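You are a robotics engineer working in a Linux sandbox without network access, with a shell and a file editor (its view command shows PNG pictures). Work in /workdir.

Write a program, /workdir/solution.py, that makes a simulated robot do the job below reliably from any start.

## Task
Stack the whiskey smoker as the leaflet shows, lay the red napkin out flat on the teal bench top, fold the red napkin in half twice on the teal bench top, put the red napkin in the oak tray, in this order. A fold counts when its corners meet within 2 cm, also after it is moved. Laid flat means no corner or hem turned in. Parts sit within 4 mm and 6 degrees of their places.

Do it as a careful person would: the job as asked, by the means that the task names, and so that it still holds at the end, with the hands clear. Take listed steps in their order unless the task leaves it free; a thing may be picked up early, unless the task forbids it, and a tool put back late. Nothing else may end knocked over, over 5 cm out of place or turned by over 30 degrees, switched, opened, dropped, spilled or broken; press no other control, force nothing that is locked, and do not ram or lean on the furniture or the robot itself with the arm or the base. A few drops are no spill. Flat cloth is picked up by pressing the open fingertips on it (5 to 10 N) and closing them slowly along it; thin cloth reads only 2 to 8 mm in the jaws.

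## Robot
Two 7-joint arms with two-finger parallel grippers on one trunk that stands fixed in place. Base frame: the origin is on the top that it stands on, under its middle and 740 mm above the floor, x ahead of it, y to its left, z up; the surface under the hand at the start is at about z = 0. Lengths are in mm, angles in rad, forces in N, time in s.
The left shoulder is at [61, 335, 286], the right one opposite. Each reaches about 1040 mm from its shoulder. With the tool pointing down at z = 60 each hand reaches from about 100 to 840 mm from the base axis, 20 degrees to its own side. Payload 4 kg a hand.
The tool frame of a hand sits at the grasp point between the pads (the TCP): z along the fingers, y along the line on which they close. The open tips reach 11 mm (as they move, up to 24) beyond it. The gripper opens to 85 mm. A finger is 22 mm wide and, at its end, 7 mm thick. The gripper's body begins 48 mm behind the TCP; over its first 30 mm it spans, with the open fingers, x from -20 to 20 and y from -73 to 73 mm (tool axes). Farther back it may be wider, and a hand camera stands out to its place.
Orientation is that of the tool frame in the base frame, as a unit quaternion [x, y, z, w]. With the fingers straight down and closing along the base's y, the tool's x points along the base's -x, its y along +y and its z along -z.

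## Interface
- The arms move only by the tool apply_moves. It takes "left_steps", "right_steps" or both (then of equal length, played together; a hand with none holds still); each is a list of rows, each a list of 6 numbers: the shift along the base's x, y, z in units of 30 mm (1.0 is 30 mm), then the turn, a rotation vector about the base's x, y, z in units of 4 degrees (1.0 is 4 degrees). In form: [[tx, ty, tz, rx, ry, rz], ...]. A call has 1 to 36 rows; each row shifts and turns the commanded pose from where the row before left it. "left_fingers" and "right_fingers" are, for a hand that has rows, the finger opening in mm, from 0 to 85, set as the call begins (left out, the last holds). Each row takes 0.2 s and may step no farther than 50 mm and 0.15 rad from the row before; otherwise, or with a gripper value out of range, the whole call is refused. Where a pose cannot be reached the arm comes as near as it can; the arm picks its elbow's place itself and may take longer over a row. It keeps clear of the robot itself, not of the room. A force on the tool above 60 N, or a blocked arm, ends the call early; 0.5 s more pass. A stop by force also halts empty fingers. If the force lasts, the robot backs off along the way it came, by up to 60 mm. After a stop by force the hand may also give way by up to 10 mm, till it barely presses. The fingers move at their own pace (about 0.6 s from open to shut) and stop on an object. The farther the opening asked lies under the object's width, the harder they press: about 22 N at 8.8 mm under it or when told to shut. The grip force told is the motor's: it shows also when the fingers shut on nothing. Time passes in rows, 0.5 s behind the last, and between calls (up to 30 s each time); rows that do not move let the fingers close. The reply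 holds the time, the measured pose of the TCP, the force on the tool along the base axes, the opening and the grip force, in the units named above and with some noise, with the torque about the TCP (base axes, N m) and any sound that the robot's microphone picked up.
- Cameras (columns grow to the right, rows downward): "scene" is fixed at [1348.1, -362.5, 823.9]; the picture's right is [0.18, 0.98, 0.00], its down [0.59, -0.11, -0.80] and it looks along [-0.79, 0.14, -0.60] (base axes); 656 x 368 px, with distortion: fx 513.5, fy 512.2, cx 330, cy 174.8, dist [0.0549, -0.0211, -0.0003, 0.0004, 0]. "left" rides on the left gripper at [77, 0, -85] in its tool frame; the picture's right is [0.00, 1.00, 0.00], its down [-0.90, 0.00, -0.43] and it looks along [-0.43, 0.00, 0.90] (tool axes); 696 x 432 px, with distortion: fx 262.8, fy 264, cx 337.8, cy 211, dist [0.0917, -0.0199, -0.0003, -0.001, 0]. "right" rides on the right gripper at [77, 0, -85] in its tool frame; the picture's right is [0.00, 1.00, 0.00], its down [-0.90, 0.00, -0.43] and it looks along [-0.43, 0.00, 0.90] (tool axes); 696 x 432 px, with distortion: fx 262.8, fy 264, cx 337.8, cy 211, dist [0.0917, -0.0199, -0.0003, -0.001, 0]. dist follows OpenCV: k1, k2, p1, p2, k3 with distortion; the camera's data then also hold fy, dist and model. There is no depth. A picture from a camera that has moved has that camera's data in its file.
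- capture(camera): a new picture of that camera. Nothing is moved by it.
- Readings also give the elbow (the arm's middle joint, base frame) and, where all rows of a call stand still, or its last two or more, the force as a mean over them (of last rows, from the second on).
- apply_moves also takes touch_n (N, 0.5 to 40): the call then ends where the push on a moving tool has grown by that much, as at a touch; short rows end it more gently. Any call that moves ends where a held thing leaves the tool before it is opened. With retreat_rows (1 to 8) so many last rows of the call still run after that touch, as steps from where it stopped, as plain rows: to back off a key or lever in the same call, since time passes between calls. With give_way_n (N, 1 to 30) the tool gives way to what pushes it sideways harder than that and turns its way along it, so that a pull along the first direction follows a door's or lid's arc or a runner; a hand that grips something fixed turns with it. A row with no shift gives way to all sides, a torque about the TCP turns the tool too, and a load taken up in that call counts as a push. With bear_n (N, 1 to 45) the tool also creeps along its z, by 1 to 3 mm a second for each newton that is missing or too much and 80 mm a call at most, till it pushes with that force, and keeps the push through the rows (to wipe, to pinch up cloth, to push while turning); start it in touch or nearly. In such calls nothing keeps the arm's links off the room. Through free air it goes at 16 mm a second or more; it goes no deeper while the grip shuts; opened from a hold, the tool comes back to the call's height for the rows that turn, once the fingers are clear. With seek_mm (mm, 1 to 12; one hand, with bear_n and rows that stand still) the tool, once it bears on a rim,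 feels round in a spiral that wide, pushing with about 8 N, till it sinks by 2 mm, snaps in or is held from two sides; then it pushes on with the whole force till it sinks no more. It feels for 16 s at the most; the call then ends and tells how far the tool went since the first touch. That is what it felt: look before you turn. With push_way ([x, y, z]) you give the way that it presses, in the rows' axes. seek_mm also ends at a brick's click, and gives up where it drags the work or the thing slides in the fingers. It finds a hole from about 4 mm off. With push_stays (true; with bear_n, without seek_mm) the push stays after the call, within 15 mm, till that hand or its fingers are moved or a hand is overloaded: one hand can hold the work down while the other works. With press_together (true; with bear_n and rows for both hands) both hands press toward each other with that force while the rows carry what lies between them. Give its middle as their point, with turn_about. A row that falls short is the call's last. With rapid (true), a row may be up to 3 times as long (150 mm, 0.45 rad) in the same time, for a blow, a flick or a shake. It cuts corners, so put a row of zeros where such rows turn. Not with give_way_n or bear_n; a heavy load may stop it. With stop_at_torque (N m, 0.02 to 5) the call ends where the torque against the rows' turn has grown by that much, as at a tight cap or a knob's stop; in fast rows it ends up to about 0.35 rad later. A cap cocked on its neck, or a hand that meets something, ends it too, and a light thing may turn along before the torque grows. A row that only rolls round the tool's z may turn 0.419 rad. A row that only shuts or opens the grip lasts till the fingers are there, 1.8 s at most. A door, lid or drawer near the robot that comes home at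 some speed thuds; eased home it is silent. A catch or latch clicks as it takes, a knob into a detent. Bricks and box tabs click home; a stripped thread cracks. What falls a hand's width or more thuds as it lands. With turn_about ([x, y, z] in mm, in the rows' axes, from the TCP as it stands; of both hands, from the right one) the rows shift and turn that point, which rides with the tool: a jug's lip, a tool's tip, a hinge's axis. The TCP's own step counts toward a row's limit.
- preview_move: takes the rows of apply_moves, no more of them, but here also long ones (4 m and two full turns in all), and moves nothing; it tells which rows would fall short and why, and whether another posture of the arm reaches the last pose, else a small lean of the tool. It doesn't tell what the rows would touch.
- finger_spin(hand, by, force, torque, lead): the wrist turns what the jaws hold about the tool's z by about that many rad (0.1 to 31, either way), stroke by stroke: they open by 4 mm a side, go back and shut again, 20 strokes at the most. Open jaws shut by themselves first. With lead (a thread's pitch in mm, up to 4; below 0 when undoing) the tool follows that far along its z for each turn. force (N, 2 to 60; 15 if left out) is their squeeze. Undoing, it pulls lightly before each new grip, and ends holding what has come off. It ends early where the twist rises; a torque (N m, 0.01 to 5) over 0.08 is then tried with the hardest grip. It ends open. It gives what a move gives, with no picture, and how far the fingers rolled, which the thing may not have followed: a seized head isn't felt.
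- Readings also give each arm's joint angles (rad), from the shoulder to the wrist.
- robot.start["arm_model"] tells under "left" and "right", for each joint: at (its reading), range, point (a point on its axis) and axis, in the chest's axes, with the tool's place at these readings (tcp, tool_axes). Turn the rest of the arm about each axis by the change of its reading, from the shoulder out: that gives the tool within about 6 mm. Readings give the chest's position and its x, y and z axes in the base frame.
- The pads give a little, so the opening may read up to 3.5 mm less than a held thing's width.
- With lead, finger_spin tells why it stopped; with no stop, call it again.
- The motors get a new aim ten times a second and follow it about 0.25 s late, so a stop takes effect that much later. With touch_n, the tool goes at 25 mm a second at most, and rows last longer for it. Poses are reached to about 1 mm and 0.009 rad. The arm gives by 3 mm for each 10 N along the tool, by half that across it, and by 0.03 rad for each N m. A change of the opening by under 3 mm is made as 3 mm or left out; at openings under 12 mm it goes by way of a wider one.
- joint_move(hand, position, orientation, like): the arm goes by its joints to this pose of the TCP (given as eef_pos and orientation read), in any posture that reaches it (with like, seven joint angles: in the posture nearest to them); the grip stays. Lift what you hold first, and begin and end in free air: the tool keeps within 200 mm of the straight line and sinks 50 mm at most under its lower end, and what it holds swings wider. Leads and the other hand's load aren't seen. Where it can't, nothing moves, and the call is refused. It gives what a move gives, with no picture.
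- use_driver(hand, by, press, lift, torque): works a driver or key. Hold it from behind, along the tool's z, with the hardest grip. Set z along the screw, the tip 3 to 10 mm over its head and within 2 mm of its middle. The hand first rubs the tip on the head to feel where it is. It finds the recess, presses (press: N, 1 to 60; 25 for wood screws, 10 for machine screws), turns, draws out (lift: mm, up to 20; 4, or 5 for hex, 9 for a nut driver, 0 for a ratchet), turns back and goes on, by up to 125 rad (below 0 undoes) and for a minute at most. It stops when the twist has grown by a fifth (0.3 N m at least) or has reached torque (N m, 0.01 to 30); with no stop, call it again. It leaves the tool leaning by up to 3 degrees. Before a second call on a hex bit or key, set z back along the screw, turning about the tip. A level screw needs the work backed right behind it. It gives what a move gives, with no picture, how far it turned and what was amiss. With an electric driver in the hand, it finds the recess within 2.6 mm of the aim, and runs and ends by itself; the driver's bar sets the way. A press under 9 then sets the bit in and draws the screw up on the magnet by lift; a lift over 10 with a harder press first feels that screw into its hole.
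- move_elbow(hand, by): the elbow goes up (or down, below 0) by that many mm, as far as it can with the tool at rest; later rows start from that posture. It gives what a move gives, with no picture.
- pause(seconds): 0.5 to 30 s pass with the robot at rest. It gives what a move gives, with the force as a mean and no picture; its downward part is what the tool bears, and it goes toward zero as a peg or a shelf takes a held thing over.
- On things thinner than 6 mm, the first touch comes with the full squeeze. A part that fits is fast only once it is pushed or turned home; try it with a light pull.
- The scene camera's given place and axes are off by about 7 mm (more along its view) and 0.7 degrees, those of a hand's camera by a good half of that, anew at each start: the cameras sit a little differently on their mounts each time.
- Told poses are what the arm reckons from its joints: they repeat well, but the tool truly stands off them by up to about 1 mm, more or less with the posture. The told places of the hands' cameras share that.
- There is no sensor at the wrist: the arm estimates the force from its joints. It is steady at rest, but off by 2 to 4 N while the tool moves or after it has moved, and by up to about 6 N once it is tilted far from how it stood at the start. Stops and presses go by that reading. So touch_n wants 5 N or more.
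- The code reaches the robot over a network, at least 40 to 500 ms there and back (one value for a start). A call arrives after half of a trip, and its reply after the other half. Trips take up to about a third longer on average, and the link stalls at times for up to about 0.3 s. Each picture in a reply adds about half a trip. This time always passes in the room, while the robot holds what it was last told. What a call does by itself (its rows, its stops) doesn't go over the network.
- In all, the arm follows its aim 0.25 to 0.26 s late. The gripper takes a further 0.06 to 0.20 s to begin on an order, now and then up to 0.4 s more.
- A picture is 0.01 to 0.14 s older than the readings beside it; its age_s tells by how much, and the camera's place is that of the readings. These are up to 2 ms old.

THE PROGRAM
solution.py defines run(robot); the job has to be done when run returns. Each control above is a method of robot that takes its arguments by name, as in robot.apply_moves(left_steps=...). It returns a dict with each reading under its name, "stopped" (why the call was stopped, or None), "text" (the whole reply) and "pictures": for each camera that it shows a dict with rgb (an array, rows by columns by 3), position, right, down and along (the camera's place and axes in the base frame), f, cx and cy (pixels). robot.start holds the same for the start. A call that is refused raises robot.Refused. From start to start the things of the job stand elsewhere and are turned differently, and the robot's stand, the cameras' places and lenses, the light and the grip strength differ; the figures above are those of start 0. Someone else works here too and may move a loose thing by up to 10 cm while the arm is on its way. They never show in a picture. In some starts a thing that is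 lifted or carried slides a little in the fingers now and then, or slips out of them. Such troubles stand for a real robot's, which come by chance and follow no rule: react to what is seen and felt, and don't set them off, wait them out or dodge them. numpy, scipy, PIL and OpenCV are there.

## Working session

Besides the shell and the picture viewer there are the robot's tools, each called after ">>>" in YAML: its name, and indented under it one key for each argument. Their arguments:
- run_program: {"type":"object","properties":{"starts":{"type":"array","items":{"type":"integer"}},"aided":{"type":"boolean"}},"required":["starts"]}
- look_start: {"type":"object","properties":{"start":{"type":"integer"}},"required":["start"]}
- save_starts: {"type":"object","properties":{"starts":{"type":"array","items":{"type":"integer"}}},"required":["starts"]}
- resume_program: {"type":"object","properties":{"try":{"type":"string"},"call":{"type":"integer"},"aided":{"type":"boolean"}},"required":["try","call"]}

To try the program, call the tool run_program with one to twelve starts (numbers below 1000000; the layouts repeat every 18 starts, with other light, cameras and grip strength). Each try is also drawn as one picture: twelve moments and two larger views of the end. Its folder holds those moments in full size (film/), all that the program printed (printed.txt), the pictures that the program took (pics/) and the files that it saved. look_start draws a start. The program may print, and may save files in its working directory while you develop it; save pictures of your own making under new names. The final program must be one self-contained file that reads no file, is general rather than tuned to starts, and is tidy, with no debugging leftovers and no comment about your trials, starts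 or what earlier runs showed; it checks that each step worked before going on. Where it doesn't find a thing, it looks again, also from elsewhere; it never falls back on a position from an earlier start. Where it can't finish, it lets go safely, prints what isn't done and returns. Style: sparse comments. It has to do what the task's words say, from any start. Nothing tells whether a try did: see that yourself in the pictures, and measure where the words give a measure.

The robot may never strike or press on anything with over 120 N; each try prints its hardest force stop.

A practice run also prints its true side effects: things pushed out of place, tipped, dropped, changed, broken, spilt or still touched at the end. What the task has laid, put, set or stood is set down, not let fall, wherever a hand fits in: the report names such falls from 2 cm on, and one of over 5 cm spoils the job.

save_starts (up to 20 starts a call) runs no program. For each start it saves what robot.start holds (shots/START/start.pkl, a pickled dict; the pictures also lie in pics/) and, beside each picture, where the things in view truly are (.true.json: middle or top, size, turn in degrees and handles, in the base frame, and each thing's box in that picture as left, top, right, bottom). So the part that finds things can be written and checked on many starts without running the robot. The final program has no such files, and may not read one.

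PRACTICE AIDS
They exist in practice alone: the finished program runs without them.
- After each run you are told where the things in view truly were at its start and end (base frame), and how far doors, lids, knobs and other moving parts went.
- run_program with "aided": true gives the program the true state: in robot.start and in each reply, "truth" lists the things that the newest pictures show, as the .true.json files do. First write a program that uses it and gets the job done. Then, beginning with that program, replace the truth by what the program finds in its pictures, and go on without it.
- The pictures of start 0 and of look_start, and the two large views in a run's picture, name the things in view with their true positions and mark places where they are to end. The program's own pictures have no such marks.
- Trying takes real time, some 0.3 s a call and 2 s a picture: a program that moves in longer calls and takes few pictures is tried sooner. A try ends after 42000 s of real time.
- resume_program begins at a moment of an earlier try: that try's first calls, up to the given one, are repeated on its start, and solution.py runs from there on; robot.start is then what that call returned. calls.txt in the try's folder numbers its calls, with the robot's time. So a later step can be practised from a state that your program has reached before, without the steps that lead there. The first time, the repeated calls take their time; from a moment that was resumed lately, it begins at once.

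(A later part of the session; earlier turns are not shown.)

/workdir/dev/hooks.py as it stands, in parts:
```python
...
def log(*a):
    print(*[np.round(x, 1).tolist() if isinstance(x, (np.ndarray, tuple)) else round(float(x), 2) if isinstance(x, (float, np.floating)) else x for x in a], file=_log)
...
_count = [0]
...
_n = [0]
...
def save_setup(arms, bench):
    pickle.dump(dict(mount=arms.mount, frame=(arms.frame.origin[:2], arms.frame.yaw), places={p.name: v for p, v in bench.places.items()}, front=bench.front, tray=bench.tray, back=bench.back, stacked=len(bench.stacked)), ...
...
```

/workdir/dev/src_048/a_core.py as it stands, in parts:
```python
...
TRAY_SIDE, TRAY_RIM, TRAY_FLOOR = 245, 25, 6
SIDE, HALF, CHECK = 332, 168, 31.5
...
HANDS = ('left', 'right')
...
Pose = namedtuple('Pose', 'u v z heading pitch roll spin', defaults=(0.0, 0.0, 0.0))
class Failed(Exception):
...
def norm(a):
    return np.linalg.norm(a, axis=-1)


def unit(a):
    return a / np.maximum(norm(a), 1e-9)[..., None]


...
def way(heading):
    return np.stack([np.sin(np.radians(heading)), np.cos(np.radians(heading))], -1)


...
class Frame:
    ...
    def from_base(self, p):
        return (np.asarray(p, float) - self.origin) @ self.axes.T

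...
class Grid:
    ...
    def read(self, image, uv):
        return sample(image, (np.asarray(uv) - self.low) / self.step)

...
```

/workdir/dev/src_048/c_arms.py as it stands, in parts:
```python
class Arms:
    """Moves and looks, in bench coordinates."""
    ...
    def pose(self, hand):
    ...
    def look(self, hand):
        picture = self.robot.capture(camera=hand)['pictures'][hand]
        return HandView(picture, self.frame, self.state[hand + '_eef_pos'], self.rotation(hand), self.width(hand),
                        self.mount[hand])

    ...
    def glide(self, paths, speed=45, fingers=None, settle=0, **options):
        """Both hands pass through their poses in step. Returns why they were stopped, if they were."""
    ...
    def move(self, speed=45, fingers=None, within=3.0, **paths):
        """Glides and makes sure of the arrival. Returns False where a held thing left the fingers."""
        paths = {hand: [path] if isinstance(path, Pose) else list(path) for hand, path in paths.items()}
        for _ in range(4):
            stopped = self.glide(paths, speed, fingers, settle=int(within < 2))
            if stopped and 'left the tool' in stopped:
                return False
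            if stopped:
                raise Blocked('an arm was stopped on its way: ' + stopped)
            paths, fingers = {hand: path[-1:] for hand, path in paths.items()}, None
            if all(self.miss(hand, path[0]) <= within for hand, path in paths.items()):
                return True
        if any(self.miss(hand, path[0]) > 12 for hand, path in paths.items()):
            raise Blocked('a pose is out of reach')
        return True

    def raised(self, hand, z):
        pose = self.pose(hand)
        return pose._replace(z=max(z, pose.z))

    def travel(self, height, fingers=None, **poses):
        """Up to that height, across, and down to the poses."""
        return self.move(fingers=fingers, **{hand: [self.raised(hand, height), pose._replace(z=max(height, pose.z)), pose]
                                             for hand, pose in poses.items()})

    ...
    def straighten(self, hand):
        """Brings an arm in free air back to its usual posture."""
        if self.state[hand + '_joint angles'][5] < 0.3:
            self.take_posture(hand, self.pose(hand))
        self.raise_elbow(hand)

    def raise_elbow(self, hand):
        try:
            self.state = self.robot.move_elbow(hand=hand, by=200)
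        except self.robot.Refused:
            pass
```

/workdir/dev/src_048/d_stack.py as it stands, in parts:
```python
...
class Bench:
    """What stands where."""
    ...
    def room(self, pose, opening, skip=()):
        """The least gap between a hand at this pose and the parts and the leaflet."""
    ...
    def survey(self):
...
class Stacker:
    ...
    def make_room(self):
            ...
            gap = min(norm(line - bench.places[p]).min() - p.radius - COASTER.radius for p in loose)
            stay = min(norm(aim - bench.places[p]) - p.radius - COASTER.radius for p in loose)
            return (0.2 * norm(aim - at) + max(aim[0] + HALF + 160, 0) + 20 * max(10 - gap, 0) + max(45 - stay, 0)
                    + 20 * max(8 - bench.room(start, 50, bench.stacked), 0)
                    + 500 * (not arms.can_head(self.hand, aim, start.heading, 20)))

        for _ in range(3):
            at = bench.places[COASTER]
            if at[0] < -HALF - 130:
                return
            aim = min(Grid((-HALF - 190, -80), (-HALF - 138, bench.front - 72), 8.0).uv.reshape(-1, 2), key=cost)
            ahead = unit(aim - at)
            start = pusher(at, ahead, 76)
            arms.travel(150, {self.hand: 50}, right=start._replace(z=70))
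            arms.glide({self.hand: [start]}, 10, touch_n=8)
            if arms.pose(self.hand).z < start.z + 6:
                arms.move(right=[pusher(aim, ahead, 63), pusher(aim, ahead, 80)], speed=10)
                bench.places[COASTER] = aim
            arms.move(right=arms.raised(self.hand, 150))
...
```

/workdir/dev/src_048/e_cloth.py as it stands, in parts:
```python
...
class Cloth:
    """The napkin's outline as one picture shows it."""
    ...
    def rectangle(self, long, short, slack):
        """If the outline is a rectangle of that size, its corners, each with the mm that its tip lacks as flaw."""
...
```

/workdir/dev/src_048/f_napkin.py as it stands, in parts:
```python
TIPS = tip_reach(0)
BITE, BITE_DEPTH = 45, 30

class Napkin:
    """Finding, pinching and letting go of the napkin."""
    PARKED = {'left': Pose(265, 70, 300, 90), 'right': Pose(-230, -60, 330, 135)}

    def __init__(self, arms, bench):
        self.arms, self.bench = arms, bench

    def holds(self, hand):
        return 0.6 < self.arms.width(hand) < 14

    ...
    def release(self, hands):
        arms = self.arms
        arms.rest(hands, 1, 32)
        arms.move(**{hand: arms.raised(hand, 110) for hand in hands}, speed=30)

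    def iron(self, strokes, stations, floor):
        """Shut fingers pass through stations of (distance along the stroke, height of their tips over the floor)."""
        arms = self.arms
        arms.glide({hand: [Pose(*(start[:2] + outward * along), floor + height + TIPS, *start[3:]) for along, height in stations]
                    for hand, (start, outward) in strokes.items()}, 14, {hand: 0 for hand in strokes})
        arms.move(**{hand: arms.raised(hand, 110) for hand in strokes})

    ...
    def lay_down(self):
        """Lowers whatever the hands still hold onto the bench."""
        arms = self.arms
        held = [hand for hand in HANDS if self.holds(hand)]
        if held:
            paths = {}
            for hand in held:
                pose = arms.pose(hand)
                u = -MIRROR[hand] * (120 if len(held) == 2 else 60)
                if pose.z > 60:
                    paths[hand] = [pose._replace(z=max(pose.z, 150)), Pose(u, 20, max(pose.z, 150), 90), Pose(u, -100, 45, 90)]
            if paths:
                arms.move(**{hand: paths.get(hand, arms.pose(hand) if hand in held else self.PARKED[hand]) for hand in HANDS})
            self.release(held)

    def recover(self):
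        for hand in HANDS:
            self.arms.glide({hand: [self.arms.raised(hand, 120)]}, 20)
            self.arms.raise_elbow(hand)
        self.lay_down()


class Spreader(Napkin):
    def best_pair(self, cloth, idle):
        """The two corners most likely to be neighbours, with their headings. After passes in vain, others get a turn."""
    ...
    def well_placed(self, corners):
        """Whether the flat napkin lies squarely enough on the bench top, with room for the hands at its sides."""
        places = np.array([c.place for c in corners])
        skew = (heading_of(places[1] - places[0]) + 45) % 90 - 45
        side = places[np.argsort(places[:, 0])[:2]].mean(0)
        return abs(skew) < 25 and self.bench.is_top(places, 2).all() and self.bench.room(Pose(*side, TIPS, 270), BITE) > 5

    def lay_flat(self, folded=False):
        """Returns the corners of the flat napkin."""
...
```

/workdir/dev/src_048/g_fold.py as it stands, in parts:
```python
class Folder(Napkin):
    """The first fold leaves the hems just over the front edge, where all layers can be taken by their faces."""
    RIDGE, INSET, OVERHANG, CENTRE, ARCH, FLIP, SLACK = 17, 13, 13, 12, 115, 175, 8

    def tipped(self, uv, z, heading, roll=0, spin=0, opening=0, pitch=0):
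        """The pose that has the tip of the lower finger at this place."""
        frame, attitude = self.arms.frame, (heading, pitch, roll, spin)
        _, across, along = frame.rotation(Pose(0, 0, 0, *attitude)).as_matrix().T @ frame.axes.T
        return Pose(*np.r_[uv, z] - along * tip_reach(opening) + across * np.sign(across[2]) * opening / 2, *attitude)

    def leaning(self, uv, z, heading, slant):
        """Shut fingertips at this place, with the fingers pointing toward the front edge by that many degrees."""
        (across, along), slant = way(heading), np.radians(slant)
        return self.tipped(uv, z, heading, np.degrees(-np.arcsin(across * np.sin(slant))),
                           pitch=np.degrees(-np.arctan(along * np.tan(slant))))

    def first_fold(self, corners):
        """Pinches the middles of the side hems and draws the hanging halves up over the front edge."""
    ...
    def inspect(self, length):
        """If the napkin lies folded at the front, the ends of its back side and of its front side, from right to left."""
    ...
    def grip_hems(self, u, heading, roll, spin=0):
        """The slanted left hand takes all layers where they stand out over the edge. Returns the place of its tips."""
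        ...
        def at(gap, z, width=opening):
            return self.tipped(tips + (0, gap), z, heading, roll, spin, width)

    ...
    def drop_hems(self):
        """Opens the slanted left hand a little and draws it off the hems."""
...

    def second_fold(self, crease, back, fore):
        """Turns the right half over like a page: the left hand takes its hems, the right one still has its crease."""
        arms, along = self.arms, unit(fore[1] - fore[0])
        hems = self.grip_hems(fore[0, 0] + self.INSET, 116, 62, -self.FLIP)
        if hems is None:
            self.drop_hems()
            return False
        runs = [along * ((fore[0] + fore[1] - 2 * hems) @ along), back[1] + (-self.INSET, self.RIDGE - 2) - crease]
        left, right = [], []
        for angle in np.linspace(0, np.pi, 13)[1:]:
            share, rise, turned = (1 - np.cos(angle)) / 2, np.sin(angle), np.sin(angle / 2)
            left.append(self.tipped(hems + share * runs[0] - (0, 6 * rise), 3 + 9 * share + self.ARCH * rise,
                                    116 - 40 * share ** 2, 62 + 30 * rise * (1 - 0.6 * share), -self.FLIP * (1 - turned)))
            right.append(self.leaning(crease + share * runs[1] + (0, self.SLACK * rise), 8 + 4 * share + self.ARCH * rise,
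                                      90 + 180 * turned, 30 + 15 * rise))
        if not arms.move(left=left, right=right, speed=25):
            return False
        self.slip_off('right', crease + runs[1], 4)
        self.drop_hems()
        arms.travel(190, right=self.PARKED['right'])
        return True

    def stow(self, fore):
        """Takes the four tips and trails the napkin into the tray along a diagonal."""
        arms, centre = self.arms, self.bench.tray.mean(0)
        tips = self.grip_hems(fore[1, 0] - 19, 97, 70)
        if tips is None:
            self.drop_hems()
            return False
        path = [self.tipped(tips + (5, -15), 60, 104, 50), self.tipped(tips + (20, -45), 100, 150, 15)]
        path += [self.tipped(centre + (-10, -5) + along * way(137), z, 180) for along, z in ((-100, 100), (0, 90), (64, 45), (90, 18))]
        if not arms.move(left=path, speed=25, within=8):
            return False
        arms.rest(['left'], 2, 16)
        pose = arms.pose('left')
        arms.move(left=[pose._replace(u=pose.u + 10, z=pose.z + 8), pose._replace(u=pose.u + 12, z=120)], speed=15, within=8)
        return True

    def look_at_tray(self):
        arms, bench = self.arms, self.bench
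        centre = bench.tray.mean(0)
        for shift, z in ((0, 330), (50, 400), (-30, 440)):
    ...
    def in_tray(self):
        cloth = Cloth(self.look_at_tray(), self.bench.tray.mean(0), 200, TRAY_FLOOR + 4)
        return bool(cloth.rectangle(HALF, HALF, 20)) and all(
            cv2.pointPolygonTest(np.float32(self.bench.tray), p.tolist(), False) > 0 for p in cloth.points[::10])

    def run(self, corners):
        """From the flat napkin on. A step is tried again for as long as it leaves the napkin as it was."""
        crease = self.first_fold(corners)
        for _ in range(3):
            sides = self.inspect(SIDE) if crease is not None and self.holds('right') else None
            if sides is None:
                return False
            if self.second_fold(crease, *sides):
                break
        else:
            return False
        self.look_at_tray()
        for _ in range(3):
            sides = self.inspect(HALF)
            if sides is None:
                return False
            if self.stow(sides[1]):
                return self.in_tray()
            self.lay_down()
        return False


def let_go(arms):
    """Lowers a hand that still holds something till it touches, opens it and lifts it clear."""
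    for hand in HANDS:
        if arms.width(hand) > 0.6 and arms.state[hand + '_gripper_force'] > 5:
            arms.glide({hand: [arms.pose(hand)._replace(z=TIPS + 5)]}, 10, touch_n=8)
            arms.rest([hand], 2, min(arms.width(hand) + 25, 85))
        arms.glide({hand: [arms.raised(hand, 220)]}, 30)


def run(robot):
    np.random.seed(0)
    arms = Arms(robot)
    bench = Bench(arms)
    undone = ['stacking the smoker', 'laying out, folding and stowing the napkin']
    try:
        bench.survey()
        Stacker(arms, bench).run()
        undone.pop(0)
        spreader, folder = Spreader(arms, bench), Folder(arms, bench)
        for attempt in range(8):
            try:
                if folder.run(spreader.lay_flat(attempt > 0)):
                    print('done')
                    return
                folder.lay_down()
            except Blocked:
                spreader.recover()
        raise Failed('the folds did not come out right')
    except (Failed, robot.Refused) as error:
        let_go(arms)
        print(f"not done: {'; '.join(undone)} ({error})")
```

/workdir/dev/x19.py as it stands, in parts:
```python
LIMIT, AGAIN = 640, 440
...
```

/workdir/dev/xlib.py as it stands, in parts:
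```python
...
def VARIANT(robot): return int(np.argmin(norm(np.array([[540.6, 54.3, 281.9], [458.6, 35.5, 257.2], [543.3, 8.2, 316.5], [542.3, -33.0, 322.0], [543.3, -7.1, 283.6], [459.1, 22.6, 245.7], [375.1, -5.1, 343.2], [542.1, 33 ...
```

```bash
cd /workdir && python3 - <<'P'
import re
def sub(path, old, new):
    s=open(path).read(); assert s.count(old)==1,(path,old,s.count(old)); open(path,'w').write(s.replace(old,new))
sub('src/c_arms.py', """        if self.state[hand + '_joint angles'][5] < 0.3:
""", """        joints = self.state[hand + '_joint angles']
        if joints[5] < 0.3 or abs(joints[2]) > 1.0:
""")
sub('src/d_stack.py', "if at[0] < -HALF - 130:", "if at[0] < -HALF - 145:")
sub('src/d_stack.py', "(-HALF - 138, bench.front - 72)", "(-HALF - 146, bench.front - 72)")
sub('src/f_napkin.py', "self.bench.room(Pose(*side, TIPS, 270), BITE) > 5", "self.bench.room(Pose(*side + (13, 0), TIPS, 90), BITE) > 3")
sub('src/f_napkin.py', """        held = [hand for hand in HANDS if self.holds(hand)]
        if held:
""", """        held = [hand for hand in HANDS if self.holds(hand)]
        if len(held) == 2 and norm(np.subtract(*(arms.pose(hand)[:2] for hand in held))) < 240:
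            self.release([held.pop(0)])
        if held:
""")
sub('src/f_napkin.py', """        for hand in HANDS:
            self.arms.glide({hand: [self.arms.raised(hand, 120)]}, 20)
            self.arms.raise_elbow(hand)
        self.lay_down()
""", """        for hand in HANDS:
            self.arms.glide({hand: [self.arms.raised(hand, 120)]}, 20)
            self.arms.raise_elbow(hand)
        try:
            self.lay_down()
        except Blocked:
            let_go(self.arms)
""")
g=open('src/g_fold.py').read()
i=g.index('def let_go'); j=g.index('def run(robot)')
letgo=g[i:j]; g=g[:i]+g[j:]
open('src/g_fold.py','w').write(g)
sub('src/f_napkin.py', "class Napkin:\n", letgo+"class Napkin:\n")
sub('src/g_fold.py', """    def second_fold(self, crease, back, fore):
        \"\"\"Turns the right half over like a page: the left hand takes its hems, the right one still has its crease.\"\"\"
        arms, along = self.arms, unit(fore[1] - fore[0])
        hems = self.grip_hems(fore[0, 0] + self.INSET, 116, 62, -self.FLIP)
        if hems is None:
            self.drop_hems()
            return False
        runs = [along * ((fore[0] + fore[1] - 2 * hems) @ along), back[1] + (-self.INSET, self.RIDGE - 2) - crease]
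        left, right = [], []
        for angle in np.linspace(0, np.pi, 13)[1:]:
            share, rise, turned = (1 - np.cos(angle)) / 2, np.sin(angle), np.sin(angle / 2)
            left.append(self.tipped(hems + share * runs[0] - (0, 6 * rise), 3 + 9 * share + self.ARCH * rise,
                                    116 - 40 * share ** 2, 62 + 30 * rise * (1 - 0.6 * share), -self.FLIP * (1 - turned)))
            right.append(self.leaning(crease + share * runs[1] + (0, self.SLACK * rise), 8 + 4 * share + self.ARCH * rise,
                                      90 + 180 * turned, 30 + 15 * rise))
""", """    def take_hems(self, length, end, inset, *attitude):
        \"\"\"Checks the folded napkin and grips its hems near one end. Returns the place of the grip and the two sides.\"\"\"
        for _ in range(3):
            sides = self.inspect(length)
            if sides is None:
                break
            tips = self.grip_hems(sides[1][end, 0] + inset * (1 - 2 * end), *attitude)
            if tips is not None:
                return tips, *sides
            self.drop_hems()
        return None

    def second_fold(self, crease):
        \"\"\"Turns the right half over like a page: the left hand takes its hems, the right one still has its crease.\"\"\"
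        arms = self.arms
        taken = self.take_hems(SIDE, 0, self.HEM_INSET, 116, 62, -self.FLIP)
        if taken is None:
            return False
        hems, back, fore = taken
        along = unit(fore[1] - fore[0])
        runs = [along * ((fore[0] + fore[1] - 2 * hems) @ along) + (0, self.OVER),
                back[1] + (-self.INSET, self.RIDGE - 2 + self.OVER) - crease]
        left, right = [], []
        for angle in np.linspace(0, np.pi, 13)[1:]:
            share, rise, turned = (1 - np.cos(angle)) / 2, np.sin(angle), np.sin(angle / 2)
            arch = self.ARCH * rise ** (2 if share < 0.5 else 1)
            left.append(self.tipped(hems + share * runs[0] - (0, 6 * rise), 3 + 9 * share + arch,
                                    116 - 40 * share ** 2, 62 + 30 * rise * (1 - 0.6 * share), -self.FLIP * (1 - turned)))
            right.append(self.leaning(crease + share * runs[1] + (0, self.SLACK * rise), 8 + 4 * share + arch,
                                      90 + 180 * turned, 30 + 15 * rise))
""")
sub('src/g_fold.py', """        if not arms.move(left=left, right=right, speed=25):
""", """        if not self.holds('right') or not arms.move(left=left, right=right, speed=25):
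""")
sub('src/g_fold.py', """        arms.travel(190, right=self.PARKED['right'])
        return True
""", """        return True
""")
sub('src/g_fold.py', """    def stow(self, fore):""", """    def stow(self):""")
sub('src/g_fold.py', """        tips = self.grip_hems(fore[1, 0] - 19, 97, 70)
        if tips is None:
            self.drop_hems()
            return False
""", """        taken = self.take_hems(HALF, 1, self.STOW_INSET, 97, 70)
        if taken is None:
            return False
        tips = taken[0]
""")
sub('src/g_fold.py', """speed=15, within=8)
        return True
""", """speed=15, within=8)
        if self.IRON:
            self.iron({'left': (pose._replace(v=pose.v - 12, pitch=0, roll=0), way(90))},
                      [(-25, 60), (-25, 9), (10, 9), (10, 3), (10, 2.5), (10, 14)], TRAY_FLOOR)
        return True
""")
sub('src/g_fold.py', """        \"\"\"From the flat napkin on. A step is tried again for as long as it leaves the napkin as it was.\"\"\"
        crease = self.first_fold(corners)
        for _ in range(3):
            sides = self.inspect(SIDE) if crease is not None and self.holds('right') else None
            if sides is None:
                return False
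            if self.second_fold(crease, *sides):
                break
        else:
            return False
        self.look_at_tray()
        for _ in range(3):
            sides = self.inspect(HALF)
            if sides is None:
                return False
            if self.stow(sides[1]):
                return self.in_tray()
            self.lay_down()
        return False
""", """        crease = self.first_fold(corners)
        if crease is None or not self.second_fold(crease):
            return False
        self.look_at_tray()
        return self.stow() and self.in_tray()
""")
sub('src/g_fold.py', "= 17, 13, 13, 12, 115, 175, 8\n", "= 17, 13, 13, 12, 115, 175, 8\n    HEM_INSET, STOW_INSET, OVER, IRON = 20, 28, 3, False\n")
sub('src/g_fold.py', "cloth.rectangle(HALF, HALF, 20)) and", "cloth.rectangle(HALF, HALF, 26)) and")
P
sed -n 1,20p runs/047_start56/log.txt | head -3; cat > dev/x20.py <<'P'
_rect = Cloth.rectangle
def _r(s, *a):
    k = _rect(s, *a); log('box', a, k and [(np.round(c.place).tolist(), round(c.flaw)) for c in k]); return k
Cloth.rectangle = _r

def snap(arms, tag):
    p = arms.robot.capture(camera='scene')['pictures']['scene']; _n[0] += 1
    cv2.imwrite('scene%03d.png' % _n[0], p['rgb'][..., ::-1])
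    for t in arms.robot.truth:
        if t['name'] == 'red napkin':
            c = arms.frame.from_base(t['own_corners']); log('RES', tag, np.round(c).astype(int).tolist(), 'top', t['top_z'], 'max %.0f' % cdist(c, c).max(), 's', _n[0])
            return cdist(c, c).max()

def after(cls, name):
    f = getattr(cls, name)
    def g(s, *a, **k):
        arms = getattr(s, 'arms', s)
        caller = sys._getframe(1).f_code.co_name
        r = f(s, *a, **k)
        if name == 'move' and caller not in ('first_fold', 'second_fold', 'stow'): return r
        if name == 'iron' and caller != 'stow': return r
        snap(arms, caller if name == 'move' else name)
        if caller == 'second_fold' and name in ('move', 'slip_off'): arms.look('right')
        if name in ('grip_hems', 'iron') or name == 'move' and 'left' in k: arms.look('left')
        return r
    setattr(cls, name, g)
for n in ('grip_hems', 'drop_hems', 'slip_off', 'iron'): after(Folder, n)
after(Arms, 'move')

def vary(f, i):
    f.IRON = i % 2 == 0
    f.OVERHANG = (13, 10)[i // 2 % 2]
    log('VARIANT', i, int(f.IRON), f.OVERHANG)

def run(robot):
    np.random.seed(0)
    arms = Arms(robot); bench = Bench(arms); bench.survey()
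    i = VARIANT(robot)
    Stacker(arms, bench).run(); save_setup(arms, bench); log('STACKED call', _count[0])
    s, f = Spreader(arms, bench), Folder(arms, bench)
    _ov = s.overview
    def ov():
        if arms.state['time'] > LIMIT - 150: raise Failed('dev time limit')
        return _ov()
    s.overview = ov
    again = False
    try:
        while True:
            try:
                k = s.lay_flat(again); again = True; log('FLAT call', _count[0])
                vary(f, i); i += 5
                ok = f.run(k); log('RUN', bool(ok)); print(int(bool(ok)), end=' ')
                if ok: print(round(snap(arms, 'end'))); return
                f.lay_down()
            except Blocked as e:
                log('BLOCKED', str(e)); s.recover()
    except Failed as e:
        print(e); log('FAILED', str(e))
P
sed -i 's/^LIMIT = .*/LIMIT = 520/' dev/hooks.py; dev/build.sh x20
```

```text
 #1 t1 l(-16.9 375.5 380.0 h0 p0 r0 s0) w85.0 g0 Fz-0 r(-544.0 468.7 380.2 h-0 p-0 r-0 s0) w85.0 g0 Fz-1  
 #2 t4 l(80.0 300.0 400.1 h45 p0 r-0 s0) w85.0 g0 Fz0  
 #3 t6 r(-289.5 589.7 400.2 h45 p0 r-0 s0) w85.0 g0 Fz0  
built
```

>>> run_program:
  starts: [66,67,68,69,70,71,72,73,74,75,76,77]
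  aided: true

```text
start 66: the program ran to its end; ended at 137 s after 99 calls; force stops 0; side effects: none; picture: runs/049_start66/film.png
truly, at the start (base frame, mm): slate coaster middle [605.0, -236.0, 9.0], turned 110.0 degrees; tasting glass middle [753.0, -362.0, 33.0], turned 113.0 degrees; smoker chimney middle [635.0, -419.0, 18.0], turned 140.0 degrees; chip basket middle [549.0, -339.0, 12.0], turned 147.0 degrees; smoker lid middle [468.0, -308.0, 16.0], turned 145.0 degrees; red napkin middle [398.0, -69.0, 21.0], its own corners [[453.0, -134.0, 1.0], [340.0, -124.0, 1.0], [337.0, 47.0, 1.0], [497.0, -27.0, 1.0]], 31% lying open; teal bench top top [318.0, -177.0, 0.0], turned 135.0 degrees; tray top [173.0, 152.0, 6.0], turned 135.0 degrees; leaflet middle [406.0, -470.0, 133.0], turned 140.0 degrees
truly, at the end (base frame, mm): slate coaster middle [654.0, -283.0, 9.0], turned 114.0 degrees; tasting glass middle [654.0, -283.0, 44.0], turned 110.0 degrees; smoker chimney middle [654.0, -283.0, 87.0], turned 149.0 degrees; chip basket middle [654.0, -283.0, 103.0], turned 171.0 degrees; smoker lid middle [654.0, -283.0, 121.0], turned 146.0 degrees; red napkin middle [398.0, -69.0, 21.0], its own corners [[453.0, -134.0, 1.0], [340.0, -124.0, 1.0], [337.0, 47.0, 1.0], [497.0, -27.0, 1.0]], 31% lying open; teal bench top top [318.0, -177.0, 0.0], turned 135.0 degrees; tray top [173.0, 152.0, 6.0], turned 135.0 degrees; leaflet middle [406.0, -470.0, 133.0], turned 140.0 degrees; oak tray middle [173.0, 152.0, 13.0], turned 135.0 degrees
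n ov
    if arms.state['time'] > LIMIT - 150: raise Failed('dev time limit')
                            ^^^^^
NameError: name 'LIMIT' is not defined

start 67: the program ran to its end; ended at 165 s after 93 calls; force stops 0; side effects: none; picture: runs/049_start67/film.png
truly, at the start (base frame, mm): slate coaster middle [654.0, -209.0, 9.0], turned 117.0 degrees; tasting glass middle [738.0, -324.0, 33.0], turned 132.0 degrees; smoker chimney middle [623.0, -433.0, 18.0], turned 155.0 degrees; chip basket middle [585.0, -316.0, 12.0], turned 120.0 degrees; smoker lid middle [493.0, -397.0, 16.0], turned 163.0 degrees; red napkin middle [398.0, -69.0, 21.0], its own corners [[453.0, -134.0, 1.0], [340.0, -124.0, 1.0], [337.0, 47.0, 1.0], [497.0, -27.0, 1.0]], 31% lying open; teal bench top top [318.0, -177.0, 0.0], turned 135.0 degrees; tray top [173.0, 152.0, 6.0], turned 135.0 degrees; leaflet middle [433.0, -565.0, 133.0], turned 130.0 degrees
truly, at the end (base frame, mm): slate coaster middle [693.0, -244.0, 9.0], turned 117.0 degrees; tasting glass middle [692.0, -243.0, 44.0], turned 143.0 degrees; smoker chimney middle [693.0, -243.0, 87.0], turned 173.0 degrees; chip basket middle [693.0, -243.0, 103.0], turned 140.0 degrees; smoker lid middle [694.0, -242.0, 121.0], turned 178.0 degrees; red napkin middle [398.0, -69.0, 21.0], its own corners [[453.0, -134.0, 1.0], [340.0, -124.0, 1.0], [337.0, 47.0, 1.0], [497.0, -27.0, 1.0]], 31% lying open; teal bench top top [318.0, -177.0, 0.0], turned 135.0 degrees; tray top [173.0, 152.0, 6.0], turned 135.0 degrees; oak tray middle [173.0, 152.0, 13.0], turned 135.0 degrees; leaflet middle [433.0, -565.0, 133.0], turned 130.0 degrees
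n ov
    if arms.state['time'] > LIMIT - 150: raise Failed('dev time limit')
                            ^^^^^
NameError: name 'LIMIT' is not defined

start 68: the program ran to its end; ended at 149 s after 91 calls; force stops 0; side effects: none; picture: runs/049_start68/film.png
truly, at the start (base frame, mm): slate coaster middle [576.0, -206.0, 9.0], turned 142.0 degrees; tasting glass middle [658.0, -335.0, 33.0], turned 131.0 degrees; smoker chimney middle [486.0, -413.0, 18.0], turned 116.0 degrees; chip basket middle [397.0, -351.0, 12.0], turned 155.0 degrees; smoker lid middle [453.0, -259.0, 16.0], turned 112.0 degrees; red napkin middle [398.0, -69.0, 21.0], its own corners [[453.0, -134.0, 1.0], [340.0, -124.0, 1.0], [337.0, 47.0, 1.0], [497.0, -27.0, 1.0]], 31% lying open; teal bench top top [318.0, -177.0, 0.0], turned 135.0 degrees; leaflet middle [396.0, -550.0, 133.0], turned 135.0 degrees; oak tray middle [173.0, 152.0, 13.0], turned 135.0 degrees
truly, at the end (base frame, mm): slate coaster middle [649.0, -288.0, 9.0], turned 135.0 degrees; tasting glass middle [649.0, -287.0, 44.0], turned 140.0 degrees; smoker chimney middle [648.0, -287.0, 87.0], turned 132.0 degrees; smoker lid middle [649.0, -287.0, 121.0], turned 105.0 degrees; red napkin middle [398.0, -69.0, 21.0], its own corners [[453.0, -134.0, 1.0], [340.0, -124.0, 1.0], [337.0, 47.0, 1.0], [497.0, -27.0, 1.0]], 31% lying open; teal bench top top [318.0, -177.0, 0.0], turned 135.0 degrees; tray top [173.0, 152.0, 6.0], turned 135.0 degrees; leaflet middle [396.0, -550.0, 133.0], turned 135.0 degrees; oak tray middle [173.0, 152.0, 13.0], turned 135.0 degrees
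n ov
    if arms.state['time'] > LIMIT - 150: raise Failed('dev time limit')
                            ^^^^^
NameError: name 'LIMIT' is not defined

start 69: the program ran to its end; ended at 144 s after 89 calls; force stops 0; side effects: none; picture: runs/049_start69/film.png
truly, at the start (base frame, mm): slate coaster middle [668.0, -196.0, 9.0], turned 152.0 degrees; tasting glass middle [774.0, -303.0, 33.0], turned 160.0 degrees; smoker chimney middle [633.0, -416.0, 18.0], turned 112.0 degrees; chip basket middle [593.0, -317.0, 12.0], turned 100.0 degrees; smoker lid middle [483.0, -258.0, 16.0], turned 136.0 degrees; red napkin middle [398.0, -69.0, 21.0], its own corners [[453.0, -134.0, 1.0], [340.0, -124.0, 1.0], [337.0, 47.0, 1.0], [497.0, -27.0, 1.0]], 31% lying open; teal bench top top [318.0, -177.0, 0.0], turned 135.0 degrees; tray top [173.0, 152.0, 6.0], turned 135.0 degrees; leaflet middle [425.0, -526.0, 133.0], turned 154.0 degrees
truly, at the end (base frame, mm): slate coaster middle [704.0, -231.0, 9.0], turned 149.0 degrees; tasting glass middle [703.0, -230.0, 44.0], turned 167.0 degrees; smoker chimney middle [704.0, -230.0, 87.0], turned 129.0 degrees; chip basket middle [704.0, -230.0, 103.0], turned 107.0 degrees; smoker lid middle [703.0, -229.0, 121.0], turned 136.0 degrees; red napkin middle [398.0, -69.0, 21.0], its own corners [[453.0, -134.0, 1.0], [340.0, -124.0, 1.0], [337.0, 47.0, 1.0], [497.0, -27.0, 1.0]], 31% lying open; teal bench top top [318.0, -177.0, 0.0], turned 135.0 degrees; tray top [173.0, 152.0, 6.0], turned 135.0 degrees; oak tray middle [173.0, 152.0, 13.0], turned 135.0 degrees; leaflet middle [425.0, -526.0, 133.0], turned 154.0 degrees
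n ov
    if arms.state['time'] > LIMIT - 150: raise Failed('dev time limit')
                            ^^^^^
NameError: name 'LIMIT' is not defined

start 70: the program ran to its end; ended at 245 s after 118 calls; force stops 0; side effects: none; picture: runs/049_start70/film.png
truly, at the start (base frame, mm): slate coaster middle [662.0, -182.0, 9.0], turned 110.0 degrees; tasting glass middle [762.0, -348.0, 33.0], turned 119.0 degrees; smoker chimney middle [638.0, -471.0, 18.0], turned 158.0 degrees; chip basket middle [429.0, -332.0, 12.0], turned 121.0 degrees; smoker lid middle [466.0, -236.0, 16.0], turned 144.0 degrees; red napkin middle [398.0, -69.0, 21.0], its own corners [[453.0, -134.0, 1.0], [340.0, -124.0, 1.0], [337.0, 47.0, 1.0], [497.0, -27.0, 1.0]], 31% lying open; teal bench top top [318.0, -177.0, 0.0], turned 135.0 degrees; tray top [173.0, 152.0, 6.0], turned 135.0 degrees; leaflet middle [401.0, -543.0, 133.0], turned 144.0 degrees
truly, at the end (base frame, mm): slate coaster middle [705.0, -230.0, 9.0], turned 112.0 degrees; tasting glass middle [705.0, -231.0, 44.0], turned 143.0 degrees; smoker chimney middle [705.0, -232.0, 87.0], turned -172.0 degrees; chip basket middle [705.0, -233.0, 103.0], turned 157.0 degrees; smoker lid middle [706.0, -232.0, 121.0], turned 144.0 degrees; red napkin middle [398.0, -69.0, 21.0], its own corners [[453.0, -134.0, 1.0], [340.0, -124.0, 1.0], [337.0, 47.0, 1.0], [497.0, -27.0, 1.0]], 31% lying open; teal bench top top [318.0, -177.0, 0.0], turned 135.0 degrees; tray top [173.0, 152.0, 6.0], turned 135.0 degrees; oak tray middle [173.0, 152.0, 13.0], turned 135.0 degrees; leaflet middle [401.0, -543.0, 133.0], turned 144.0 degrees
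n ov
    if arms.state['time'] > LIMIT - 150: raise Failed('dev time limit')
                            ^^^^^
NameError: name 'LIMIT' is not defined

start 71: the program ran to its end; ended at 161 s after 93 calls; force stops 0; side effects: none; picture: runs/049_start71/film.png
truly, at the start (base frame, mm): slate coaster middle [623.0, -128.0, 9.0], turned 158.0 degrees; tasting glass middle [736.0, -229.0, 33.0], turned 124.0 degrees; smoker chimney middle [683.0, -404.0, 18.0], turned 156.0 degrees; chip basket middle [641.0, -323.0, 12.0], turned 97.0 degrees; smoker lid middle [551.0, -269.0, 16.0], turned 104.0 degrees; red napkin middle [398.0, -69.0, 21.0], its own corners [[453.0, -134.0, 1.0], [340.0, -124.0, 1.0], [337.0, 47.0, 1.0], [497.0, -27.0, 1.0]], 31% lying open; teal bench top top [318.0, -177.0, 0.0], turned 135.0 degrees; tray top [173.0, 152.0, 6.0], turned 135.0 degrees; leaflet middle [413.0, -463.0, 133.0], turned 128.0 degrees; oak tray middle [173.0, 152.0, 13.0], turned 135.0 degrees
truly, at the end (base frame, mm): slate coaster middle [713.0, -219.0, 9.0], turned 155.0 degrees; tasting glass middle [713.0, -218.0, 44.0], turned 133.0 degrees; smoker chimney middle [713.0, -217.0, 87.0], turned 174.0 degrees; chip basket middle [713.0, -217.0, 103.0], turned 103.0 degrees; smoker lid middle [713.0, -217.0, 121.0], turned 108.0 degrees; red napkin middle [398.0, -69.0, 21.0], its own corners [[453.0, -134.0, 1.0], [340.0, -124.0, 1.0], [337.0, 47.0, 1.0], [497.0, -27.0, 1.0]], 31% lying open; teal bench top top [318.0, -177.0, 0.0], turned 135.0 degrees; tray top [173.0, 152.0, 6.0], turned 135.0 degrees; leaflet middle [413.0, -463.0, 133.0], turned 128.0 degrees; oak tray middle [173.0, 152.0, 13.0], turned 135.0 degrees
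n ov
    if arms.state['time'] > LIMIT - 150: raise Failed('dev time limit')
                            ^^^^^
NameError: name 'LIMIT' is not defined

start 72: the program ran to its end; ended at 148 s after 89 calls; force stops 0; side effects: none; picture: runs/049_start72/film.png
truly, at the start (base frame, mm): slate coaster middle [655.0, -147.0, 9.0], turned 132.0 degrees; tasting glass middle [657.0, -323.0, 33.0], turned 142.0 degrees; smoker chimney middle [587.0, -459.0, 18.0], turned 145.0 degrees; chip basket middle [500.0, -401.0, 12.0], turned 111.0 degrees; smoker lid middle [518.0, -288.0, 16.0], turned 101.0 degrees; red napkin middle [398.0, -69.0, 21.0], its own corners [[453.0, -134.0, 1.0], [340.0, -124.0, 1.0], [337.0, 47.0, 1.0], [497.0, -27.0, 1.0]], 31% lying open; teal bench top top [318.0, -177.0, 0.0], turned 135.0 degrees; tray top [173.0, 152.0, 6.0], turned 135.0 degrees; leaflet middle [433.0, -564.0, 133.0], turned 133.0 degrees
truly, at the end (base frame, mm): slate coaster middle [725.0, -211.0, 9.0], turned 131.0 degrees; tasting glass middle [724.0, -211.0, 44.0], turned 155.0 degrees; smoker chimney middle [724.0, -212.0, 87.0], turned 170.0 degrees; chip basket middle [725.0, -212.0, 103.0], turned 130.0 degrees; smoker lid middle [724.0, -212.0, 121.0], turned 106.0 degrees; red napkin middle [398.0, -69.0, 21.0], its own corners [[453.0, -134.0, 1.0], [340.0, -124.0, 1.0], [337.0, 47.0, 1.0], [497.0, -27.0, 1.0]], 31% lying open; teal bench top top [318.0, -177.0, 0.0], turned 135.0 degrees; tray top [173.0, 152.0, 6.0], turned 135.0 degrees; oak tray middle [173.0, 152.0, 13.0], turned 135.0 degrees
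n ov
    if arms.state['time'] > LIMIT - 150: raise Failed('dev time limit')
                            ^^^^^
NameError: name 'LIMIT' is not defined

start 73: the program ran to its end; ended at 174 s after 94 calls; force stops 0; side effects: none; picture: runs/049_start73/film.png
truly, at the start (base frame, mm): slate coaster middle [656.0, -227.0, 9.0], turned 155.0 degrees; tasting glass middle [729.0, -394.0, 33.0], turned 121.0 degrees; smoker chimney middle [650.0, -440.0, 18.0], turned 133.0 degrees; chip basket middle [570.0, -326.0, 12.0], turned 152.0 degrees; smoker lid middle [516.0, -246.0, 16.0], turned 134.0 degrees; red napkin middle [398.0, -69.0, 21.0], its own corners [[453.0, -134.0, 1.0], [340.0, -124.0, 1.0], [337.0, 47.0, 1.0], [497.0, -27.0, 1.0]], 31% lying open; teal bench top top [318.0, -177.0, 0.0], turned 135.0 degrees; leaflet middle [406.0, -484.0, 133.0], turned 150.0 degrees
truly, at the end (base frame, mm): slate coaster middle [681.0, -254.0, 9.0], turned 154.0 degrees; tasting glass middle [680.0, -255.0, 44.0], turned 136.0 degrees; smoker chimney middle [681.0, -255.0, 87.0], turned 154.0 degrees; chip basket middle [680.0, -256.0, 103.0], turned 177.0 degrees; smoker lid middle [680.0, -255.0, 121.0], turned 131.0 degrees; red napkin middle [398.0, -69.0, 21.0], its own corners [[453.0, -134.0, 1.0], [340.0, -124.0, 1.0], [337.0, 47.0, 1.0], [497.0, -27.0, 1.0]], 31% lying open; teal bench top top [318.0, -177.0, 0.0], turned 135.0 degrees; tray top [173.0, 152.0, 6.0], turned 135.0 degrees; leaflet middle [406.0, -484.0, 133.0], turned 150.0 degrees; oak tray middle [173.0, 152.0, 13.0], turned 135.0 degrees
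n ov
    if arms.state['time'] > LIMIT - 150: raise Failed('dev time limit')
                            ^^^^^
NameError: name 'LIMIT' is not defined

start 74: the program ran to its end; ended at 151 s after 89 calls; force stops 0; side effects: none; picture: runs/049_start74/film.png
truly, at the start (base frame, mm): slate coaster middle [586.0, -248.0, 9.0], turned 144.0 degrees; tasting glass middle [740.0, -219.0, 33.0], turned 102.0 degrees; smoker chimney middle [705.0, -340.0, 18.0], turned 163.0 degrees; chip basket middle [564.0, -416.0, 12.0], turned 151.0 degrees; smoker lid middle [467.0, -295.0, 16.0], turned 140.0 degrees; red napkin middle [398.0, -69.0, 21.0], its own corners [[453.0, -134.0, 1.0], [340.0, -124.0, 1.0], [337.0, 47.0, 1.0], [497.0, -27.0, 1.0]], 31% lying open; teal bench top top [318.0, -177.0, 0.0], turned 135.0 degrees; leaflet middle [442.0, -504.0, 133.0], turned 134.0 degrees
truly, at the end (base frame, mm): slate coaster middle [601.0, -325.0, 9.0], turned 145.0 degrees; tasting glass middle [601.0, -324.0, 44.0], turned 104.0 degrees; smoker chimney middle [600.0, -324.0, 87.0], turned 165.0 degrees; smoker lid middle [600.0, -324.0, 121.0], turned 105.0 degrees; red napkin middle [398.0, -69.0, 21.0], its own corners [[453.0, -134.0, 1.0], [340.0, -124.0, 1.0], [337.0, 47.0, 1.0], [497.0, -27.0, 1.0]], 31% lying open; teal bench top top [318.0, -177.0, 0.0], turned 135.0 degrees; tray top [173.0, 152.0, 6.0], turned 135.0 degrees; leaflet middle [442.0, -504.0, 133.0], turned 134.0 degrees; oak tray middle [173.0, 152.0, 13.0], turned 135.0 degrees
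n ov
    if arms.state['time'] > LIMIT - 150: raise Failed('dev time limit')
                            ^^^^^
NameError: name 'LIMIT' is not defined

start 75: the program ran to its end; ended at 131 s after 97 calls; force stops 0; side effects: none; picture: runs/049_start75/film.png
truly, at the start (base frame, mm): slate coaster middle [594.0, -215.0, 9.0], turned 125.0 degrees; tasting glass middle [728.0, -304.0, 33.0], turned 160.0 degrees; smoker chimney middle [594.0, -460.0, 18.0], turned 141.0 degrees; chip basket middle [562.0, -324.0, 12.0], turned 134.0 degrees; smoker lid middle [469.0, -297.0, 16.0], turned 124.0 degrees; red napkin middle [398.0, -69.0, 21.0], its own corners [[453.0, -134.0, 1.0], [340.0, -124.0, 1.0], [337.0, 47.0, 1.0], [497.0, -27.0, 1.0]], 31% lying open; teal bench top top [318.0, -177.0, 0.0], turned 135.0 degrees; tray top [173.0, 152.0, 6.0], turned 135.0 degrees; leaflet middle [454.0, -549.0, 133.0], turned 138.0 degrees
truly, at the end (base frame, mm): slate coaster middle [668.0, -267.0, 9.0], turned 124.0 degrees; tasting glass middle [668.0, -266.0, 44.0], turned 167.0 degrees; smoker chimney middle [668.0, -265.0, 87.0], turned 162.0 degrees; chip basket middle [545.0, -263.0, 12.0], turned 135.0 degrees; smoker lid middle [469.0, -297.0, 16.0], turned 124.0 degrees; red napkin middle [398.0, -69.0, 21.0], its own corners [[453.0, -134.0, 1.0], [340.0, -124.0, 1.0], [337.0, 47.0, 1.0], [497.0, -27.0, 1.0]], 31% lying open; teal bench top top [318.0, -177.0, 0.0], turned 135.0 degrees; tray top [173.0, 152.0, 6.0], turned 135.0 degrees; leaflet middle [454.0, -549.0, 133.0], turned 138.0 degrees; oak tray middle [173.0, 152.0, 13.0], turned 135.0 degrees
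solution.py", line 778, in pick
    raise Failed(f'the {part.name} could not be picked up')
<run_path>.Failed: the chip basket could not be picked up

start 76: the program ran to its end; ended at 157 s after 91 calls; force stops 0; side effects: none; picture: runs/049_start76/film.png
truly, at the start (base frame, mm): slate coaster middle [608.0, -103.0, 9.0], turned 152.0 degrees; tasting glass middle [677.0, -320.0, 33.0], turned 103.0 degrees; smoker chimney middle [632.0, -406.0, 18.0], turned 133.0 degrees; chip basket middle [544.0, -330.0, 12.0], turned 156.0 degrees; smoker lid middle [520.0, -261.0, 16.0], turned 128.0 degrees; red napkin middle [398.0, -69.0, 21.0], its own corners [[453.0, -134.0, 1.0], [340.0, -124.0, 1.0], [337.0, 47.0, 1.0], [497.0, -27.0, 1.0]], 31% lying open; teal bench top top [318.0, -177.0, 0.0], turned 135.0 degrees; tray top [173.0, 152.0, 6.0], turned 135.0 degrees; leaflet middle [463.0, -500.0, 133.0], turned 138.0 degrees; oak tray middle [173.0, 152.0, 13.0], turned 135.0 degrees
truly, at the end (base frame, mm): slate coaster middle [718.0, -214.0, 9.0], turned 150.0 degrees; tasting glass middle [717.0, -213.0, 44.0], turned 122.0 degrees; smoker chimney middle [717.0, -212.0, 87.0], turned 149.0 degrees; chip basket middle [717.0, -212.0, 103.0], turned -179.0 degrees; smoker lid middle [718.0, -213.0, 121.0], turned 129.0 degrees; red napkin middle [398.0, -69.0, 21.0], its own corners [[453.0, -134.0, 1.0], [340.0, -124.0, 1.0], [337.0, 47.0, 1.0], [497.0, -27.0, 1.0]], 31% lying open; teal bench top top [318.0, -177.0, 0.0], turned 135.0 degrees; tray top [173.0, 152.0, 6.0], turned 135.0 degrees; leaflet middle [463.0, -500.0, 133.0], turned 138.0 degrees; oak tray middle [173.0, 152.0, 13.0], turned 135.0 degrees
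n ov
    if arms.state['time'] > LIMIT - 150: raise Failed('dev time limit')
                            ^^^^^
NameError: name 'LIMIT' is not defined

start 77: the program ran to its end; ended at 187 s after 128 calls; force stops 0; side effects: none; picture: runs/049_start77/film.png
truly, at the start (base frame, mm): slate coaster middle [605.0, -286.0, 9.0], turned 135.0 degrees; tasting glass middle [713.0, -185.0, 33.0], turned 155.0 degrees; smoker chimney middle [722.0, -340.0, 18.0], turned 115.0 degrees; chip basket middle [506.0, -394.0, 12.0], turned 141.0 degrees; smoker lid middle [399.0, -268.0, 16.0], turned 101.0 degrees; red napkin middle [398.0, -69.0, 21.0], its own corners [[453.0, -134.0, 1.0], [340.0, -124.0, 1.0], [337.0, 47.0, 1.0], [497.0, -27.0, 1.0]], 31% lying open; teal bench top top [318.0, -177.0, 0.0], turned 135.0 degrees; tray top [173.0, 152.0, 6.0], turned 135.0 degrees; leaflet middle [446.0, -565.0, 133.0], turned 136.0 degrees
truly, at the end (base frame, mm): slate coaster middle [599.0, -329.0, 9.0], turned 134.0 degrees; tasting glass middle [599.0, -328.0, 44.0], turned 140.0 degrees; smoker chimney middle [599.0, -328.0, 87.0], turned 116.0 degrees; chip basket middle [600.0, -328.0, 103.0], turned 165.0 degrees; smoker lid middle [599.0, -327.0, 121.0], turned 91.0 degrees; red napkin middle [398.0, -69.0, 21.0], its own corners [[453.0, -134.0, 1.0], [340.0, -124.0, 1.0], [337.0, 47.0, 1.0], [497.0, -27.0, 1.0]], 31% lying open; teal bench top top [318.0, -177.0, 0.0], turned 135.0 degrees; tray top [173.0, 152.0, 6.0], turned 135.0 degrees; leaflet middle [446.0, -565.0, 133.0], turned 136.0 degrees; oak tray middle [173.0, 152.0, 13.0], turned 135.0 degrees
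n ov
    if arms.state['time'] > LIMIT - 150: raise Failed('dev time limit')
                            ^^^^^
NameError: name 'LIMIT' is not defined
```

```bash
cd /workdir && grep -n LIMIT dev/*.py | head; grep -n -A70 '> add chip basket' runs/049_start75/log.txt | cut -c1-170
```

```text
dev/x12.py:7:    if s.arms.state['time'] > LIMIT: raise Failed('dev time limit')
dev/x12.py:10:LIMIT = 620
dev/x16.py:1:LIMIT, AGAIN = 640, 440
dev/x16.py:39:        if arms.state['time'] > LIMIT - 90: raise Failed('dev time limit')
dev/x17.py:1:LIMIT, AGAIN = 640, 440
dev/x17.py:40:        if arms.state['time'] > LIMIT - 90: raise Failed('dev time limit')
dev/x19.py:1:LIMIT, AGAIN = 640, 440
dev/x19.py:44:        if arms.state['time'] > LIMIT - 90: raise Failed('dev time limit')
dev/x20.py:43:        if arms.state['time'] > LIMIT - 150: raise Failed('dev time limit')
```

```bash
cd /workdir && for s in 70 77; do echo == $s; grep -n '^>\|left the\|^<' runs/049_start$s/log.txt | cut -c1-110 | tr '\n' ';' | cut -c1-2200; echo; done; ls src; wc -l solution.py
```

```text
== 70
29:> add;30:> measure_top 13.3;33:< measure_top [-262.9, 77.4];34:> pick;41:< pick ;43:> set_down 7;60:< set_down ;62:> measure_top 0;66:< measure_top [-267.4, 72.3];67:> make_room;72:> measure_top 0;75:< measure_top [-325.9, 72.6];76:> add;77:> measure_top 0.0;80:< measure_top [-326.1, 72.7];81:> pick;84:> search;93:< pick ;95:> set_down 8;99:< set_down ;101:> measure_top 0;104:< measure_top [-326.7, 73.7];105:> add;106:> measure_top 0.0;109:< measure_top [-326.7, 73.6];110:> pick;117:< pick ;119:> set_down 14;122:< set_down ;124:> measure_top 0;127:< measure_top [-326.2, 71.9];128:> add;129:> measure_top 0.0;132:< measure_top [-326.5, 73.4];133:> pick;140:< pick ;142:> set_down 10;158:< set_down ;160:> measure_top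 0;164:< measure_top [-330.5, 71.4];171:> measure_top 0.0;174:< measure_top [-328.5, 72.0];175:> pick;182:< pick ;184:> set_down 10;187:< set_down ;189:> measure_top 0;192:< measure_top [-329.2, 72.9];194:> lay_flat False;

== 77
29:> add;30:> measure_top 6.7;33:< measure_top [-297.8, -32.8];34:> pick;41:< pick ;43:> set_down 7;60:< set_down ;65:> measure_top 6.89;68:< measure_top [-301.2, -37.3];69:> pick;76:< pick ;78:> set_down 7;86:< set_down ;90:> measure_top 6.36;93:< measure_top [-301.5, -37.9];94:> pick;97:> search;106:< pick ;108:> set_down 7;111:< set_down ;113:> measure_top 0;116:< measure_top [-300.6, -37.6];117:> make_room;122:> measure_top 0;125:< measure_top [-322.7, -67.6];126:> add;127:> measure_top 5.15;130:< measure_top [-323.1, -67.2];131:> pick;138:< pick ;140:> set_down 8;143:< set_down ;145:> measure_top 0;148:< measure_top [-322.9, -66.3];149:> add;150:> measure_top 0.0;153:< measure_top [-322.8, -66.3];154:> pick;161:< pick ;163:> set_down 14;166:< set_down ;168:> measure_top 0;171:< measure_top [-321.9, -67.7];172:> add;173:> measure_top 0.0;176:< measure_top [-322.7, -66.6];177:> pick;184:< pick ;186:> set_down 10;189:< set_down ;191:> measure_top 0;194:< measure_top [-322.1, -66.4];196:> lay_flat False;

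a_core.py
b_parts.py
c_arms.py
d_stack.py
e_cloth.py
f_napkin.py
g_fold.py
1597 solution.py
```

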